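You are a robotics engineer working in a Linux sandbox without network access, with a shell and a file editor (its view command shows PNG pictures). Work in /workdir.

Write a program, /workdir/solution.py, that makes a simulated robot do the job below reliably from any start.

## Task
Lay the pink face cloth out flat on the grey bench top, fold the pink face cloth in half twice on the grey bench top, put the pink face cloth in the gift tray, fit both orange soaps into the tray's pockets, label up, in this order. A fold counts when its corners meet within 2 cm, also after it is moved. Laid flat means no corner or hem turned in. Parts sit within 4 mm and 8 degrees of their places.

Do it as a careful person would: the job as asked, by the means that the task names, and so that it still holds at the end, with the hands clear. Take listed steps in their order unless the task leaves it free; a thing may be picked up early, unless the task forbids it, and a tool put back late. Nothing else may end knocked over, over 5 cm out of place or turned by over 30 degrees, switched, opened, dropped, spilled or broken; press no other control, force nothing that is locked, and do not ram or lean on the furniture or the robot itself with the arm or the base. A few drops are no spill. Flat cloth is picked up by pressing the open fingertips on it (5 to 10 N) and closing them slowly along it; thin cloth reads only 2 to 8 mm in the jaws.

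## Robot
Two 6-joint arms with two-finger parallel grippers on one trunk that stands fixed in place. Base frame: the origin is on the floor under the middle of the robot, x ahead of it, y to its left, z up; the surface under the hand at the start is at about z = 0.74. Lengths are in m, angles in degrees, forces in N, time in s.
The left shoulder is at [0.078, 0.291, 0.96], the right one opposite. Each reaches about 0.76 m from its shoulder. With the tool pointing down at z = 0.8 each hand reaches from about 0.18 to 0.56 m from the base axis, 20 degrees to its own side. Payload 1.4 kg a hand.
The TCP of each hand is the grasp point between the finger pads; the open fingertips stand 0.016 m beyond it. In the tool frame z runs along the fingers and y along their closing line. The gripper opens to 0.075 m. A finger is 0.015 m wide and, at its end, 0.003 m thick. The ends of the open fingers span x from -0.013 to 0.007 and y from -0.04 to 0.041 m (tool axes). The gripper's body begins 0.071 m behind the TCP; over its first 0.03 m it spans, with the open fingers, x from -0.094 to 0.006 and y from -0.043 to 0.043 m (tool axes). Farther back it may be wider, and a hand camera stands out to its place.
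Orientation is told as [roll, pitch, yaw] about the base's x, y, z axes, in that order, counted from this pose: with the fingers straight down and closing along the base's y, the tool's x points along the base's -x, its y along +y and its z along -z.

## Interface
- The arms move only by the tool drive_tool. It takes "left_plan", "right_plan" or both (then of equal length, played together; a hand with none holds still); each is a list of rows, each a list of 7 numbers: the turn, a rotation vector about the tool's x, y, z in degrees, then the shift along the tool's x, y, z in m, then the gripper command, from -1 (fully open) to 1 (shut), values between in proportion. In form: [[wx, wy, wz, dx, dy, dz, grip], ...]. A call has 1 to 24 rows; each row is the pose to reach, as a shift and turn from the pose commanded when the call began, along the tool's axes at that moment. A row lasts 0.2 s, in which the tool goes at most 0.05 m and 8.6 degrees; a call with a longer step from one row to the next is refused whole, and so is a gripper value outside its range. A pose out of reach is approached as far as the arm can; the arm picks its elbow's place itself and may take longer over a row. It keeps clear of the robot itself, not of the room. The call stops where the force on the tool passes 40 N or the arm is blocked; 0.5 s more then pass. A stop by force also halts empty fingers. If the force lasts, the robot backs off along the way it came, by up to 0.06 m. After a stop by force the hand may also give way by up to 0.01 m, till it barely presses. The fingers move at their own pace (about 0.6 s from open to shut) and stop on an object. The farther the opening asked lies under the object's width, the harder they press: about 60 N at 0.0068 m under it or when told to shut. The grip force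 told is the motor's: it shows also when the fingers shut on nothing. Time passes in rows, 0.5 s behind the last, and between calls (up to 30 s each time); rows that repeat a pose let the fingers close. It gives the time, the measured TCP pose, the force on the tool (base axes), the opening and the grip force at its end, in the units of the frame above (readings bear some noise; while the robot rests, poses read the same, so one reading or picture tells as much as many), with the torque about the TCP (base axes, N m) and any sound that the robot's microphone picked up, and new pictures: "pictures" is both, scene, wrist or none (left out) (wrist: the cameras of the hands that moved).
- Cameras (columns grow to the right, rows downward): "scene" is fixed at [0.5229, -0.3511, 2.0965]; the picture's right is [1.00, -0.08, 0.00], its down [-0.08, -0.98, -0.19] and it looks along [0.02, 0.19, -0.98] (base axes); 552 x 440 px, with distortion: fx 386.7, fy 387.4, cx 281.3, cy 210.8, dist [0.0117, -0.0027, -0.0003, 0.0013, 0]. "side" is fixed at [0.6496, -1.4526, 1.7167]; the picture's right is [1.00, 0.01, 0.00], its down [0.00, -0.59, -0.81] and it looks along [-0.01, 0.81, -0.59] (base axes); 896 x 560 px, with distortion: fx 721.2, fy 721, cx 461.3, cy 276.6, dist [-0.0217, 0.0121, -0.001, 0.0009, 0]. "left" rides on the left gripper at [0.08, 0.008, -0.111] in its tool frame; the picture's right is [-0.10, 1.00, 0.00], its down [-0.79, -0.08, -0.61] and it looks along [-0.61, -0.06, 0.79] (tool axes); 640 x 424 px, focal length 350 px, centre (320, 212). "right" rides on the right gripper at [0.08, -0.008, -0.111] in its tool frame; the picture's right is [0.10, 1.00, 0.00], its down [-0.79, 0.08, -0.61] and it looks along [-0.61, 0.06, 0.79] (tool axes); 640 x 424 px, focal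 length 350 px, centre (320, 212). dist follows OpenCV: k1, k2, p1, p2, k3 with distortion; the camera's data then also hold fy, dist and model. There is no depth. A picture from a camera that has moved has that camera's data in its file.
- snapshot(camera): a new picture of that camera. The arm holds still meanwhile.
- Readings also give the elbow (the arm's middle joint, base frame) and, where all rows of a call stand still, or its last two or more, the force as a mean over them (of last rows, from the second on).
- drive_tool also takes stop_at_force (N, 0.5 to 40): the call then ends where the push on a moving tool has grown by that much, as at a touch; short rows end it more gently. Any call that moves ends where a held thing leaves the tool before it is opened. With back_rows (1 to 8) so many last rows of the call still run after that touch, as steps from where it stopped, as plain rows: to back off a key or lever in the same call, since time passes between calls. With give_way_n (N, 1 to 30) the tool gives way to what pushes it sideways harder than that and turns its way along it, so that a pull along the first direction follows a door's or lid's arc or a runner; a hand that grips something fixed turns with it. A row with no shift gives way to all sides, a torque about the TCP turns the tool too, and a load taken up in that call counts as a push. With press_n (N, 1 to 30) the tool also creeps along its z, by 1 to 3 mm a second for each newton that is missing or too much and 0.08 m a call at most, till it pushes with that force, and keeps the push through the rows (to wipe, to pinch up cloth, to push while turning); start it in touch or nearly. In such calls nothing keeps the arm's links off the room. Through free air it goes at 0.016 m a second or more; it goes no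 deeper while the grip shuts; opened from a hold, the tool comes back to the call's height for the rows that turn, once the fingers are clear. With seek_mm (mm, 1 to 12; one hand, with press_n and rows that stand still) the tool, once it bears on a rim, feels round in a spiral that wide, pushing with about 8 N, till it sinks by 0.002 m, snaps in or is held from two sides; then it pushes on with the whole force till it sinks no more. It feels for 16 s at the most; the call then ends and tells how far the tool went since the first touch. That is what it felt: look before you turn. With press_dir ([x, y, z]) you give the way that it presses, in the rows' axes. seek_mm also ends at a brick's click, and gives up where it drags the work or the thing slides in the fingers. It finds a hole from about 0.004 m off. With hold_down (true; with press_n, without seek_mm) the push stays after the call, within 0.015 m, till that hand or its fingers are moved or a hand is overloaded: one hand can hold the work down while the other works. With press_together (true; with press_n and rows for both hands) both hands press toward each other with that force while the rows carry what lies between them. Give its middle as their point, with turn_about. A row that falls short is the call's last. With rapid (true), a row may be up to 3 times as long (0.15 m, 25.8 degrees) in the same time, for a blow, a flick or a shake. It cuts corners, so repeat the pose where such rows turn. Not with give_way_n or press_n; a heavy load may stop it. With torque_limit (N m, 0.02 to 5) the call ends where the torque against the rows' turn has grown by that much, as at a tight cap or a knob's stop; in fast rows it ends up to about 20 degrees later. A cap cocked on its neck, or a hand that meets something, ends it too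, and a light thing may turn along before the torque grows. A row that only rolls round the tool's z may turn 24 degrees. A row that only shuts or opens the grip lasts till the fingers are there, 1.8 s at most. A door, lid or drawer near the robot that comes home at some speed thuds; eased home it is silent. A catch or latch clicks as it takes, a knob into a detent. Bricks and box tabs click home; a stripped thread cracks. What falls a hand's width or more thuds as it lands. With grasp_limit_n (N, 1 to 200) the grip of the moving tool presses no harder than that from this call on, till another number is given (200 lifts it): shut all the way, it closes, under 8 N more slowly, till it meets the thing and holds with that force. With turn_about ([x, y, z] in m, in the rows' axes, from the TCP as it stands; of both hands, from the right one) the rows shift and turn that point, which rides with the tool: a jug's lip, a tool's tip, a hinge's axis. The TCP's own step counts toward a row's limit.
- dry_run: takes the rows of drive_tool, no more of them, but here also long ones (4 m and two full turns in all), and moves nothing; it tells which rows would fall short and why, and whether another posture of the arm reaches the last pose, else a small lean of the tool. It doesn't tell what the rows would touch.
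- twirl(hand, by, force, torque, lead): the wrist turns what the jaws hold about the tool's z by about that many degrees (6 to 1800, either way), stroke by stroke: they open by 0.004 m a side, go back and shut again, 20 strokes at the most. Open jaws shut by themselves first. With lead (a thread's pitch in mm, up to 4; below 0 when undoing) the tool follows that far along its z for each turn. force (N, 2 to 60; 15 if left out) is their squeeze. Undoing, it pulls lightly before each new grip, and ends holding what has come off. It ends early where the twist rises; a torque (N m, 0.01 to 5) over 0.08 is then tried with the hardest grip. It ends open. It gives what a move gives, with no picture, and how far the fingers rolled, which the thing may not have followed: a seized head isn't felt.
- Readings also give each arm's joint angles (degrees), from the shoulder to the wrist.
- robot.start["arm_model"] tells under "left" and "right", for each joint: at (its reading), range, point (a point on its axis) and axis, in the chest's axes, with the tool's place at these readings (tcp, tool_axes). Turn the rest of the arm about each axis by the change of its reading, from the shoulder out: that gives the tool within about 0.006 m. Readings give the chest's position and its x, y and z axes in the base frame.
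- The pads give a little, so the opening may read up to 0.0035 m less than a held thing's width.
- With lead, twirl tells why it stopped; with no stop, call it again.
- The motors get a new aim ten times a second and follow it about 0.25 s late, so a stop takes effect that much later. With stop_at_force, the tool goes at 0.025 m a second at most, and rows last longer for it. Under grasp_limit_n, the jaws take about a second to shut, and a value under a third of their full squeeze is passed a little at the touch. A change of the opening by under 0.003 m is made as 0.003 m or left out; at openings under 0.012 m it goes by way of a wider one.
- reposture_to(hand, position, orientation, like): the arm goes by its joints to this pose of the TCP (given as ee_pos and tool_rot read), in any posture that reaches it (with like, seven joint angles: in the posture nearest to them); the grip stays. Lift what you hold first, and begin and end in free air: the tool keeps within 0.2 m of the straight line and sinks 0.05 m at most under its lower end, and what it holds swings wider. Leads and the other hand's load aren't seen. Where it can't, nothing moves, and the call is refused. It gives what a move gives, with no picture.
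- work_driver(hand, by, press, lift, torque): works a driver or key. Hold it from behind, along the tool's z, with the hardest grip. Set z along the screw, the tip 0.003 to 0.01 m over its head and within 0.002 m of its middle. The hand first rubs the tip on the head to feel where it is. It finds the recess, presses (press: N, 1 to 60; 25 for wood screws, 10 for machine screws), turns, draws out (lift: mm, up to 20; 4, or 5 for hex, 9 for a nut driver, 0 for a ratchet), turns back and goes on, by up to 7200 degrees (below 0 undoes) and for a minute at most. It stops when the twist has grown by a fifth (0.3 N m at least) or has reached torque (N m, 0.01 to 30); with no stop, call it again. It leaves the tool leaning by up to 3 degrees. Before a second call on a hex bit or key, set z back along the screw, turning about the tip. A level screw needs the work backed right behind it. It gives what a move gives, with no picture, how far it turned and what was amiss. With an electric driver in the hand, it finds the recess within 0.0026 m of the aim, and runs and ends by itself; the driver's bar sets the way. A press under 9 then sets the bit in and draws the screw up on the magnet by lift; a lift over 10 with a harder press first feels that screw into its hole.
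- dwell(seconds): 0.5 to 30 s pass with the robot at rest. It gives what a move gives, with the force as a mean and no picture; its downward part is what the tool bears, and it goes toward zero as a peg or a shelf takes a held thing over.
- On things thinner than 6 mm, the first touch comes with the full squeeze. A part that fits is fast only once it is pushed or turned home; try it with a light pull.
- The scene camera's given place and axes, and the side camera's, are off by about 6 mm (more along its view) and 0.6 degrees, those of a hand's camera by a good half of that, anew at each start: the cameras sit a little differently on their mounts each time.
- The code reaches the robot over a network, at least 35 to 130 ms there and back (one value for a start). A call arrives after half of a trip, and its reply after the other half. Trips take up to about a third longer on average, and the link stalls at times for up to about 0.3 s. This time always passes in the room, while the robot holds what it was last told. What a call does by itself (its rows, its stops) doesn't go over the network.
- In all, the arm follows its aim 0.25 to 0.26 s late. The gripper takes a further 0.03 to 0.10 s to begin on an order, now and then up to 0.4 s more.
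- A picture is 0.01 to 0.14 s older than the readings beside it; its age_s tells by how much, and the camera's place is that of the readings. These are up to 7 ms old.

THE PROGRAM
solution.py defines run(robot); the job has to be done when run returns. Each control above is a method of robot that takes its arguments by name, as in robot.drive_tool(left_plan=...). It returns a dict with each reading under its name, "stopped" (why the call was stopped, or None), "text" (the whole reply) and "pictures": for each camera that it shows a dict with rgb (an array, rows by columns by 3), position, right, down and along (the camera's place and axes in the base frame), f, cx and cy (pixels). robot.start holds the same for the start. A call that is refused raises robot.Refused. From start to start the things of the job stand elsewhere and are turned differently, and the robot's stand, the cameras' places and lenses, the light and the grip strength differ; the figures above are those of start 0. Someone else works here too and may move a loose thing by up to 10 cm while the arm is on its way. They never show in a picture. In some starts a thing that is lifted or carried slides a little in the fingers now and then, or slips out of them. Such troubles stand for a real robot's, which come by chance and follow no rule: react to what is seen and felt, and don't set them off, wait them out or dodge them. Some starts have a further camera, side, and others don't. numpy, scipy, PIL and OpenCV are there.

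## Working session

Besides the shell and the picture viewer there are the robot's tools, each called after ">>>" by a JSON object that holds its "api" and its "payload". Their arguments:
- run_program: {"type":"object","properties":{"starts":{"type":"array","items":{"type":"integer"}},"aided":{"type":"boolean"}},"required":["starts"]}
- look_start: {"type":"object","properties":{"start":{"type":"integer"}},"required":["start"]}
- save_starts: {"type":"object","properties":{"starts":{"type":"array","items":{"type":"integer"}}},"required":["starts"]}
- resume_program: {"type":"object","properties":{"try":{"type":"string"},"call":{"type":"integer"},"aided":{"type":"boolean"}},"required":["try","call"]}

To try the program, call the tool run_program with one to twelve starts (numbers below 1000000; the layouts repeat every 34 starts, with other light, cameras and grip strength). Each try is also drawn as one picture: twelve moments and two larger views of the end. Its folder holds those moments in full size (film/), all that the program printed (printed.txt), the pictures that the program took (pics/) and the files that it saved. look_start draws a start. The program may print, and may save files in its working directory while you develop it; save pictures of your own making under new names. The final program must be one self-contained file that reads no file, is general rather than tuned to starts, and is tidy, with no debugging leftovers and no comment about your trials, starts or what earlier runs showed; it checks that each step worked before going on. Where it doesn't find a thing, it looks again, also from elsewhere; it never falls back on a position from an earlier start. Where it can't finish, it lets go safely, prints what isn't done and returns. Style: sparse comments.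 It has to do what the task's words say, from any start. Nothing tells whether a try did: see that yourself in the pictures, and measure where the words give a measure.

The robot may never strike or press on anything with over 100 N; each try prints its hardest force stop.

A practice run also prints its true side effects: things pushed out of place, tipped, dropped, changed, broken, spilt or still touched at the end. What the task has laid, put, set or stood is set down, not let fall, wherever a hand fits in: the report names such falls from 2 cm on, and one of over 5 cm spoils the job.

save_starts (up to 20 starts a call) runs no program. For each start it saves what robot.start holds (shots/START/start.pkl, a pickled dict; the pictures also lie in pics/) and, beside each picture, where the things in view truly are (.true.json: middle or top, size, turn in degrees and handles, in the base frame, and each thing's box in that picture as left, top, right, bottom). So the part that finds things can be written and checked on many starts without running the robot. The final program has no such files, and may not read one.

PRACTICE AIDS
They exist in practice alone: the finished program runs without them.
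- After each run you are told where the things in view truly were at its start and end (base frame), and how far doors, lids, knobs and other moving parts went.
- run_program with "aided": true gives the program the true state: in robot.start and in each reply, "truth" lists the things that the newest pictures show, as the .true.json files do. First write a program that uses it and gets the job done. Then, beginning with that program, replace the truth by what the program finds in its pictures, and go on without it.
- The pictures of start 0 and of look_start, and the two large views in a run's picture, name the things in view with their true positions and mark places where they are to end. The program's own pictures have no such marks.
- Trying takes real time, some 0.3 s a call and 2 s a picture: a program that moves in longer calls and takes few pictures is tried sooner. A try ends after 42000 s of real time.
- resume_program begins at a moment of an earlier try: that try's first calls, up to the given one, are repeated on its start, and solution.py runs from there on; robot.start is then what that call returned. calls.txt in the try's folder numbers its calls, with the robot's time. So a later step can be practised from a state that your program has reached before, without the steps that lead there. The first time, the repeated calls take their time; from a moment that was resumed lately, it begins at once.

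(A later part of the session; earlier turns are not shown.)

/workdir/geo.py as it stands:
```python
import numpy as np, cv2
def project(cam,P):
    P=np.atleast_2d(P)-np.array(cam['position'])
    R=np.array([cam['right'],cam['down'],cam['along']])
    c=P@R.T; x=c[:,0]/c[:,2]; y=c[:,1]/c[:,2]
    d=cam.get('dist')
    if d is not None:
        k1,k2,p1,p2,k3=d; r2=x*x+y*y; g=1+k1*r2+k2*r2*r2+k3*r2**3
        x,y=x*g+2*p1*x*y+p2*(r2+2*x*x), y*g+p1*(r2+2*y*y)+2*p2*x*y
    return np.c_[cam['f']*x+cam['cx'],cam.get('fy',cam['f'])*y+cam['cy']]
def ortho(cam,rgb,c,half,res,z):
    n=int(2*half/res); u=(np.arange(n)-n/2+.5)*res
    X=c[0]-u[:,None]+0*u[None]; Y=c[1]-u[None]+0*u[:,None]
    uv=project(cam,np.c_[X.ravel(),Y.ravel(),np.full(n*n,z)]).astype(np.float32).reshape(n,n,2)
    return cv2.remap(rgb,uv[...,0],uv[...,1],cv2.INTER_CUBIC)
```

```bash
cd /workdir; cat sm.sh pv.py ov.py mont.py; ls runs/009_start5 runs/009_start5/pics | head -120; cat runs/009_start5/log.txt | cut -c1-210 | head -150
```

```text
r=$1; shift
for n in "$@"; do echo == $n; grep -h "^VAR\|LOOK\|GAPS\|  |\|PULL\|LAY\|None\|Failed\|off centre\|^NOTE" runs/${r}_start$n/log.txt | sed 's/ top=.*//; s/LOOK //' | tr -d "'" | cut -c1-${W:-170}; done
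import sys,glob,cv2
from mont import mont
d=glob.glob('runs/'+sys.argv[1]+'*')[0]; cols=int(sys.argv[2]); w=int(sys.argv[3])
fs=[]
for a in sys.argv[4:]: fs+=sorted(glob.glob(d+'/pics/'+a+'*.png')) or sorted(glob.glob(d+'/'+a+'*.png')) or sorted(glob.glob(d+'/'+a+'*.jpg'))
ims=[]
for f in fs:
    im=cv2.imread(f); cv2.putText(im,f.split('/')[-1][:-4],(5,22),0,0.7,(0,0,255),2); ims.append(im)
mont(ims,cols,'v/m0.png',(w,int(w*ims[0].shape[0]/ims[0].shape[1]))); print(len(ims))
import sys,glob,cv2,json,re
from mont import mont
from geo import *
run=sys.argv[1]; cols=int(sys.argv[2]); c=eval(sys.argv[3]) if len(sys.argv)>3 else (0.42,0.17); px=int(sys.argv[4]) if len(sys.argv)>4 else 300
ims=[]
for d in sorted(glob.glob('runs/'+run+'*/'),key=lambda s:int(re.findall(r'start(\d+)',s)[0])):
    for f in sorted(glob.glob(d+'pics/*_scene.png'))[1:]:
        cam=json.load(open(f[:-3]+'json')) if glob.glob(f[:-3]+'json') else json.load(open(d+'pics/000_scene.json'))
        im=ortho(cam,cv2.imread(f),c,0.27,0.54/px,0.743)
        cv2.putText(im,re.findall(r'start(\d+)',d)[0]+':'+f.split('/')[-1][:3],(5,20),0,0.6,(0,0,255),2); ims.append(im)
mont(ims,cols,'v/m0.png'); print(len(ims))
import cv2,numpy as np,sys
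def mont(ims,cols,out,sz=None):
    if sz is None: sz=(max(i.shape[1] for i in ims),max(i.shape[0] for i in ims))
    ims=[cv2.resize(i,sz,interpolation=cv2.INTER_AREA if i.shape[1]>sz[0] else cv2.INTER_CUBIC) for i in ims]
    while len(ims)%cols: ims.append(np.zeros_like(ims[0]))
    cv2.imwrite(out,np.vstack([np.hstack(ims[i:i+cols]) for i in range(0,len(ims),cols)]))
runs/009_start5:
calls.txt
film
film.png
log.txt
pics
printed.txt
solution.py

runs/009_start5/pics:
000_left.json
000_left.png
000_right.json
000_right.png
000_scene.json
000_scene.png
000_side.json
000_side.png
002_scene.json
002_scene.png
003_left.json
003_left.png
007_left.json
007_left.png
017_scene.json
017_scene.png
018_left.json
018_left.png
023_left.json
023_left.png
032_scene.json
032_scene.png
033_left.json
033_left.png
033_right.json
033_right.png
038_left.json
038_left.png
038_right.json
038_right.png
053_scene.json
053_scene.png
056_left.json
056_left.png
056_right.json
056_right.png
058_left.json
058_left.png
058_right.json
058_right.png
070_scene.json
070_scene.png
072_left.json
072_left.png
072_right.json
072_right.png
076_left.json
076_left.png
076_right.json
076_right.png
087_scene.json
087_scene.png
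089_left.json
089_left.png
089_right.json
089_right.png
091_left.json
091_left.png
091_right.json
091_right.png
103_scene.json
103_scene.png
105_left.json
105_left.png
105_right.json
105_right.png
107_left.json
107_left.png
107_right.json
107_right.png
112_left.json
112_left.png
112_right.json
112_right.png
115_left.json
115_left.png
115_right.json
115_right.png
120_scene.json
120_scene.png
121_left.json
121_left.png
123_left.json
123_left.png
127_left.json
127_left.png
130_left.json
130_left.png
135_scene.json
135_scene.png
137_right.json
137_right.png
141_right.json
141_right.png
145_right.json
145_right.png
146_side.json
146_side.png
148_right.json
148_right.png
151_right.json
151_right.png
154_scene.json
154_scene.png
VAR {'lift': 0.03, 'rel': 0.03, 'd1': 0.02, 'top1': 0.11, 'd2': 0.02, 's2': 0.035, 'roll2': -5, 'top2': 0.1, 'd3': 0.035, 's3': 0.035, 'roll3': 8, 'side': 'B'}
LOOK t=3/8 area=0.41 angles=[107, 128, 99] open=0.39 top=0.792 oc=[[0.586, 0.433, 0.743], [0.467, 0.4, 0.745], [0.505, 0.36, 0.759], [0.668, 0.336, 0.743]]
PULL [0.478 0.403] 99 [0.3  0.27] 0.03
  sight left [-7. -6.] [0. 0.]
  sight left [ 0. -1.] [-7. -6.]
  touch   t=10 l p=[0.485 0.402 0.759] e=[-2.7 -0.8  2.3] rot=[ 0.  0. 21.] F=[-3.  1.  5.] w=0.0399 ff=0.0
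  pinch   t=17 l p=[0.486 0.402 0.758] e=[-2.  -0.4  1.3] rot=[ 0. -0. 21.] F=[-4. -0. 11.] w=0.0053 ff=7.9
  regrip  t=19 l p=[0.486 0.402 0.758] e=[-1.9 -0.4  1.3] rot=[ 0. -0. 21.] F=[-4. -0. 11.] w=0.0038 ff=40.5
  carry   t=22 l p=[0.289 0.264 0.763] e=[-4.3  0.7 -0.2] rot=[ 0.  0. 20.] F=[2. 0. 3.] w=0.0036 ff=40.6
LOOK t=26/196 area=0.80 angles=[98, 98, 85] open=0.78 top=0.765 oc=[[0.422, 0.378, 0.743], [0.271, 0.254, 0.746], [0.516, 0.173, 0.743], [0.588, 0.361, 0.743]]
PULL [0.523 0.178] 98 [0.3  0.03] 0.03
  sight left [ 1. 10.] [-7. -7.]
  sight left [ 1. -2.] [-6.  3.]
  touch   t=36 l p=[0.512 0.197 0.758] e=[0.9 0.5 1.3] rot=[  0.  -0. 104.] F=[1. 0. 3.] w=0.0397 ff=0.0
  pinch   t=39 l p=[0.511 0.197 0.755] e=[ 0.   1.1 -2.4] rot=[  0.  -0. 104.] F=[-3.  1.  9.] w=0.0042 ff=56.2
  carry   t=42 l p=[0.295 0.033 0.762] e=[-0.1  2.  -0.6] rot=[ 1. -0. 69.] F=[ 2. -0.  4.] w=0.004 ff=55.8
LOOK t=48/283 area=0.83 angles=[108, 91, 84] open=0.81 top=0.768 oc=[[0.395, 0.227, 0.743], [0.203, 0.242, 0.746], [0.291, -0.005, 0.744], [0.461, 0.067, 0.744]]
LAY
  sight left [-5.  6.] [-5.  1.]
  sight right [-7.  1.] [0. 0.]
  sight left [ 2. -1.] [-10.   7.]
  sight right [-1.  2.] [-7.  1.]
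  touch   t=59 l p=[0.226 0.24  0.767] e=[-1.5  0.8 11.5] rot=[  0.  26. -23.] F=[-3. -1. 11.] w=0.0395 ff=0.1
  touch   t=59 r p=[0.299 0.017 0.762] e=[2.  2.2 6.1] rot=[ -0. -17.  65.] F=[ 1. -1.  5.] w=0.0397 ff=0.1
  pinch   t=66 l p=[0.227 0.241 0.766] e=[-0.2  2.1 10.1] rot=[  1.  26. -23.] F=[-2. -0. 16.] w=0.0055 ff=7.8
  pinch   t=66 r p=[0.294 0.024 0.76 ] e=[-2.7  8.9  3.5] rot=[  1. -17.  65.] F=[-2. -2. 10.] w=0.0057 ff=12.0
  regrip  t=68 l p=[0.227 0.241 0.766] e=[-0.2  1.5 10. ] rot=[  0.  26. -23.] F=[-2. -0. 16.] w=0.0034 ff=55.1
  regrip  t=68 r p=[0.294 0.025 0.76 ] e=[-2.6  9.6  3.7] rot=[  1. -18.  65.] F=[-1. -1. 10.] w=0.0042 ff=55.8
  carry   t=75 l p=[0.583 0.269 1.025] e=[-1.8 -5.4 -1. ] rot=[ 15. -29. -48.] F=[-13.  -1.  -7.] w=0.0032 ff=56.1
  carry   t=75 r p=[0.577 0.035 1.024] e=[-6.   5.3  1.6] rot=[-11. -48.  52.] F=[-8. -3. -3.] w=0.0042 ff=56.4
  carry   t=78 l p=[0.293 0.27  0.767] e=[ 2.1 -4.5  4.7] rot=[ -1. -13. -42.] F=[ 4. -1. -2.] w=0.0032 ff=56.2
  carry   t=78 r p=[0.292 0.041 0.764] e=[0.9 6.3 1.6] rot=[  0. -13.  46.] F=[ 5.  6. -3.] w=0.0042 ff=55.9
LOOK t=86/513 area=0.88 angles=[99, 86, 91, 84] open=0.86 top=0.761 oc=[[0.493, 0.283, 0.743], [0.282, 0.281, 0.744], [0.276, 0.021, 0.747], [0.475, 0.019, 0.743]]
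LAY
  sight left [-4.  0.] [-8.  6.]
  sight right [ 1. -3.] [-8.  3.]
  sight left [-1. -2.] [-12.   6.]
  sight right [0. 1.] [-7.  0.]
  touch   t=96 l p=[0.288 0.273 0.758] e=[-1.7  1.3  0.9] rot=[ -0.   0. -45.] F=[-0.  2.  6.] w=0.0399 ff=0.1
  touch   t=96 r p=[0.29  0.039 0.763] e=[-1.2  1.7  6. ] rot=[ 0. -4. 45.] F=[-0.  0.  5.] w=0.0397 ff=0.1
  pinch   t=103 l p=[0.289 0.271 0.757] e=[-0.4 -0.5 -0.2] rot=[ -0.   0. -44.] F=[-2.  1. 12.] w=0.0046 ff=14.9
  pinch   t=103 r p=[0.292 0.04  0.761] e=[0.8 3.1 4.5] rot=[-0. -5. 45.] F=[-2. -2. 11.] w=0.0042 ff=55.8
  regrip  t=105 l p=[0.29  0.271 0.757] e=[-0.  -0.5 -0.3] rot=[ -0.  -0. -44.] F=[-2. -0. 13.] w=0.0038 ff=48.6
  regrip  t=105 r p=[0.292 0.041 0.761] e=[0.8 3.2 4.5] rot=[-0. -5. 45.] F=[-3. -2. 11.] w=0.0042 ff=56.8
  carry   t=110 l p=[0.581 0.265 1.03 ] e=[ 1.  -7.3  4.2] rot=[ 14. -28. -49.] F=[-11.  -1.  -5.] w=0.0036 ff=47.4
  carry   t=110 r p=[0.58  0.033 1.017] e=[-4.4  5.4 -5.4] rot=[-11. -48.  52.] F=[-9. -4. -5.] w=0.0042 ff=56.4
  carry   t=113 l p=[0.289 0.269 0.768] e=[ 3.6 -3.8  5.5] rot=[ -1. -13. -44.] F=[ 4. -1. -2.] w=0.0036 ff=47.9
  carry   t=113 r p=[0.293 0.04  0.765] e=[1.  6.9 2. ] rot=[  1. -13.  46.] F=[ 4.  7. -3.] w=0.0042 ff=55.8
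LOOK t=121/746 area=0.89 angles=[97, 88, 88, 81] open=0.87 top=0.761 oc=[[0.487, 0.281, 0.743], [0.277, 0.28, 0.744], [0.276, 0.019, 0.747], [0.473, 0.018, 0.743]]
LAY
  sight left [0. 3.] [-13.   4.]
  sight right [-1. -1.] [-7.  1.]
  sight left [ 0. -1.] [-13.   7.]
  sight right [1. 1.] [-8.  0.]
  touch   t=132 l p=[0.285 0.273 0.758] e=[-1.  -0.2  1.3] rot=[ -0.   0. -44.] F=[ 1. -1.  5.] w=0.0397 ff=0.1
  touch   t=132 r p=[0.291 0.035 0.762] e=[-0.5 -0.1  5.5] rot=[ 0. -4. 48.] F=[-0.  0.  6.] w=0.0399 ff=0.1
  pinch   t=139 l p=[0.287 0.271 0.757] e=[ 1.7 -1.3  0. ] rot=[ -0.  -0. -44.] F=[ 1. -2. 11.] w=0.0061 ff=8.1
  pinch   t=139 r p=[0.292 0.039 0.761] e=[1.2 4.3 4. ] rot=[ 0. -5. 47.] F=[-2. -2. 12.] w=0.0042 ff=56.3
  regrip  t=141 l p=[0.288 0.271 0.757] e=[ 2.3 -1.8 -0.4] rot=[ -0.  -0. -44.] F=[ 1. -1. 11.] w=0.0036 ff=56.0
  regrip  t=141 r p=[0.293 0.039 0.761] e=[1.4 4.5 4. ] rot=[ 0. -5. 47.] F=[-1. -1. 12.] w=0.0042 ff=56.2
  carry   t=146 l p=[0.582 0.267 1.031] e=[ 1.2 -8.   4.9] rot=[ 14. -28. -49.] F=[-12.  -1.  -6.] w=0.0036 ff=55.7
  carry   t=146 r p=[0.581 0.034 1.026] e=[-3.1  5.7  3.4] rot=[-13. -49.  55.] F=[-10.  -5.  -4.] w=0.004 ff=55.9
  carry   t=150 l p=[0.289 0.268 0.767] e=[ 3.3 -6.5  4.7] rot=[ -1. -13. -44.] F=[ 5.  1. -3.] w=0.0036 ff=56.1
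  carry   t=150 r p=[0.295 0.039 0.764] e=[2.9 6.2 1.2] rot=[  1. -13.  48.] F=[ 5.  7. -2.] w=0.004 ff=56.2
LOOK t=157/973 area=0.89 angles=[91, 89, 90, 84] open=0.87 top=0.761 oc=[[0.485, 0.281, 0.743], [0.276, 0.28, 0.744], [0.276, 0.018, 0.748], [0.48, 0.015, 0.743]]
LAY
  sight left [0. 1.] [-13.   6.]
  sight right [ 0. -1.] [-7.  1.]
  sight left [ 0. -2.] [-13.   7.]
  sight right [0. 1.] [-7.  0.]
  touch   t=167 l p=[0.284 0.273 0.757] e=[-1.7  0.9  0.5] rot=[ -0.   1. -47.] F=[0. 1. 5.] w=0.0399 ff=0.2
  touch   t=167 r p=[0.29  0.034 0.762] e=[-1.5  0.1  5.5] rot=[ 0. -4. 46.] F=[0. 1. 6.] w=0.0399 ff=0.1
  pinch   t=179 l p=[0.292 0.275 0.756] e=[ 5.7  2.3 -0.8] rot=[  2.   0. -47.] F=[-0.  1. 11.] w=0.0048 ff=10.8
  pinch   t=179 r p=[0.291 0.035 0.761] e=[-0.4  1.   4.1] rot=[-0. -5. 46.] F=[-0.  0. 12.] w=0.0063 ff=7.5
  regrip  t=180 l p=[0.292 0.274 0.756] e=[ 5.6  1.9 -0.7] rot=[  2.   0. -47.] F=[-1.  1. 12.] w=0.0036 ff=44.7
  regrip  t=180 r p=[0.291 0.036 0.761] e=[-0.7  1.7  4. ] rot=[-0. -5. 46.] F=[ 0.  0. 12.] w=0.0042 ff=39.6
  carry   t=185 l p=[0.585 0.27  1.034] e=[ 4.1 -4.   8.5] rot=[ 16. -27. -52.] F=[-8. -0. -3.] w=0.0034 ff=43.6
  carry   t=185 r p=[0.582 0.032 1.025] e=[-1.9  4.   3.1] rot=[-12. -49.  53.] F=[-10.  -6.  -4.] w=0.0042 ff=39.0
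  carry   t=189 l p=[0.288 0.271 0.767] e=[ 2.1 -2.8  4.8] rot=[ -1. -13. -47.] F=[ 4. -1. -3.] w=0.0034 ff=43.4
  carry   t=189 r p=[0.294 0.033 0.763] e=[2.7 0.7 0.6] rot=[  0. -12.  46.] F=[ 5.  6. -2.] w=0.0042 ff=38.5
LOOK t=197/1278 area=1.00 angles=[94, 97, 94, 93] open=0.98 top=0.761 oc=[[0.537, 0.27, 0.743], [0.271, 0.275, 0.744], [0.269, 0.013, 0.745], [0.518, 0.002, 0.743]]
  sight left [ 2. 12.] [-13.   5.]
  sight right [-1. -3.] [-7.  1.]
  sight left [1. 1.] [-11.  17.]
  sight right [0. 0.] [-8. -2.]
  touch   t=207 l p=[0.265 0.283 0.756] e=[-2.2  0.3 -0.8] rot=[ -1.   0. -93.] F=[-0. -2.  6.] w=0.0397 ff=0.1
  touch   t=207 r p=[0.262 0.032 0.762] e=[-2.3  0.1  5.8] rot=[ -0. -12.  88.] F=[-2. -0.  7.] w=0.0403 ff=0.0
  pinch   t=218 l p=[0.272 0.282 0.755] e=[ 4.6 -0.8 -1.8] rot=[  1.   0. -93.] F=[-1. -1. 10.] w=0.0071 ff=15.6
  pinch   t=218 r p=[0.267 0.033 0.762] e=[3.2 1.6 5. ] rot=[ -1. -12.  88.] F=[-2. -1. 12.] w=0.0065 ff=18.1
  regrip  t=220 l p=[0.275 0.282 0.756] e=[ 8.  -1.3 -1.1] rot=[  2.   0. -93.] F=[-1. -1.  9.] w=0.0021 ff=55.8
  regrip  t=220 r p=[0.268 0.033 0.762] e=[3.6 1.8 5.1] rot=[ -1. -12.  88.] F=[-2. -2. 13.] w=0.0036 ff=55.4
  carry   t=224 l p=[0.479 0.276 0.805] e=[ 1.6 -2.4 -0.9] rot=[  0.   0. -93.] F=[-9.  1.  1.] w=0.0017 ff=56.2
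  carry   t=224 r p=[0.465 0.021 0.809] e=[-0.   2.8  3.9] rot=[ -0. -13.  88.] F=[-13.  -9.  -0.] w=0.0023 ff=56.1
  sight left [-6. -4.] [-10.  18.]
  sight right [-2. -2.] [-8. -2.]
  carry   t=226 l p=[0.514 0.272 0.769] e=[ 2.4 -2.   1.6] rot=[  0.   0. -93.] F=[-9.  1.  1.] w=0.0017 ff=56.0
  carry   t=226 r p=[0.499 0.017 0.771] e=[-1.5  3.9  4.9] rot=[ -4. -15.  88.] F=[9. 8. 0.] w=0.0023 ff=55.9
  placed  t=228 l p=[0.513 0.272 0.768] e=[ 1.1 -1.6  0.8] rot=[  0.  -0. -93.] F=[-3. -1.  3.] w=0.0017 ff=55.9
  placed  t=228 r p=[0.499 0.016 0.769] e=[-0.9  2.8  3. ] rot=[ -4. -15.  88.] F=[-5. -2.  2.] w=0.0023 ff=55.9
LOOK t=235/1531 area=0.52 angles=[102, 96, 89, 96] open=0.52 top=0.763 oc=[[0.539, 0.269, 0.743], [0.527, 0.265, 0.755], [0.498, 0.001, 0.749], [0.512, 0.003, 0.743]]
GAPS fold1 1-0:[-12, -5] 2-3:[-14, -3] 0-3:[16, 267] 1-2:[18, 265] z [3, 15, 9, 3] max 271
  sight left [  6. -16.] [-16.  14.]
  sight left [ 2. -4.] [-10.  -2.]
  touch   t=242 l p=[0.508 0.277 0.762] e=[0.7 2.4 4.8] rot=[-5. -0. -6.] F=[-13.   2.   3.] w=0.05 ff=0.0
  pinch   t=249 l p=[0.51  0.271 0.762] e=[ 2.  -3.9  5.4] rot=[-6.  0. -6.] F=[-12.   0.   9.] w=0.0042 ff=34.4
  carry   t=253 l p=[0.485 0.06  0.81 ] e=[-1.1 -0.7  0.4] rot=[-6. -1. -6.] F=[-13.   7.   1.] w=0.0032 ff=55.9
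  sight left [ 2. 18.] [-8. -6.]
  carry   t=255 l p=[0.484 0.04  0.78 ] e=[-0.5  2.1  5. ] rot=[-6. -2. -6.] F=[-14.   8.   2.] w=0.0032 ff=56.2
  placed  t=257 l p=[0.486 0.037 0.776] e=[ 1.7 -1.   1.6] rot=[-6. -2. -6.] F=[-13.   8.   3.] w=0.0032 ff=56.0
LOOK t=264/1711 area=0.27 angles=[100, 95, 108, 97] open=0.27 top=0.792 oc=[[0.52, 0.041, 0.763], [0.512, 0.025, 0.761], [0.511, 0.021, 0.749], [0.523, 0.023, 0.743]]
GAPS fold2 1-0:[-7, -16] 2-3:[-12, -3] 0-3:[-4, 18] 1-2:[1, 4] z [23, 21, 9, 3] max 22
  sight right [8. 7.] [-10.  -4.]
  sight right [1. 1.] [-2.  3.]
  touch   t=277 r p=[0.495 0.031 0.766] e=[1.2 1.1 9.9] rot=[  8. -12.  -1.] F=[-0. -1.  6.] w=0.0601 ff=0.1
  pinch   t=279 r p=[0.496 0.043 0.764] e=[ 2.4 13.4  7.9] rot=[ 11. -12.  -1.] F=[-6. -4. 12.] w=0.0082 ff=40.9
  carry   t=282 r p=[0.495 0.085 0.922] e=[  2.3  -1.8 -12. ] rot=[ 19. -23.  -4.] F=[ 3.  3. -2.] w=0.0078 ff=38.3
  carry   t=285 r p=[ 0.613 -0.134  0.929] e=[ 0.8 -4.  -5.1] rot=[ 17. -25. -21.] F=[-15.  -4.  -4.] w=0.0078 ff=38.6
  carry   t=289 r p=[ 0.584 -0.214  0.781] e=[2.8 8.1 7.7] rot=[ 10. -12. -19.] F=[12.  3.  3.] w=0.0078 ff=39.1
LOOK t=296/1984 area=0.21 angles=[118, 102, 86, 91] open=0.21 top=0.809 oc=[[0.612, -0.233, 0.778], [0.6, -0.238, 0.786], [0.582, -0.242, 0.775], [0.586, -0.246, 0.757]]
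GAPS stow 1-0:[-10, -9] 2-3:[-5, 2] 0-3:[20, 21] 1-2:[16, 10] z [38, 46, 35, 17] max 31
off centre [0.032 0.02 ]
```

```bash
cd /workdir; python3 ov.py 009 10 "(0.42,0.17)" 190; cp v/m0.png v/a.png; python3 pv.py 009_start5 4 480 130 135 141 145 146 148 151 154; cp v/m0.png v/b.png
```

```text
103
8
```

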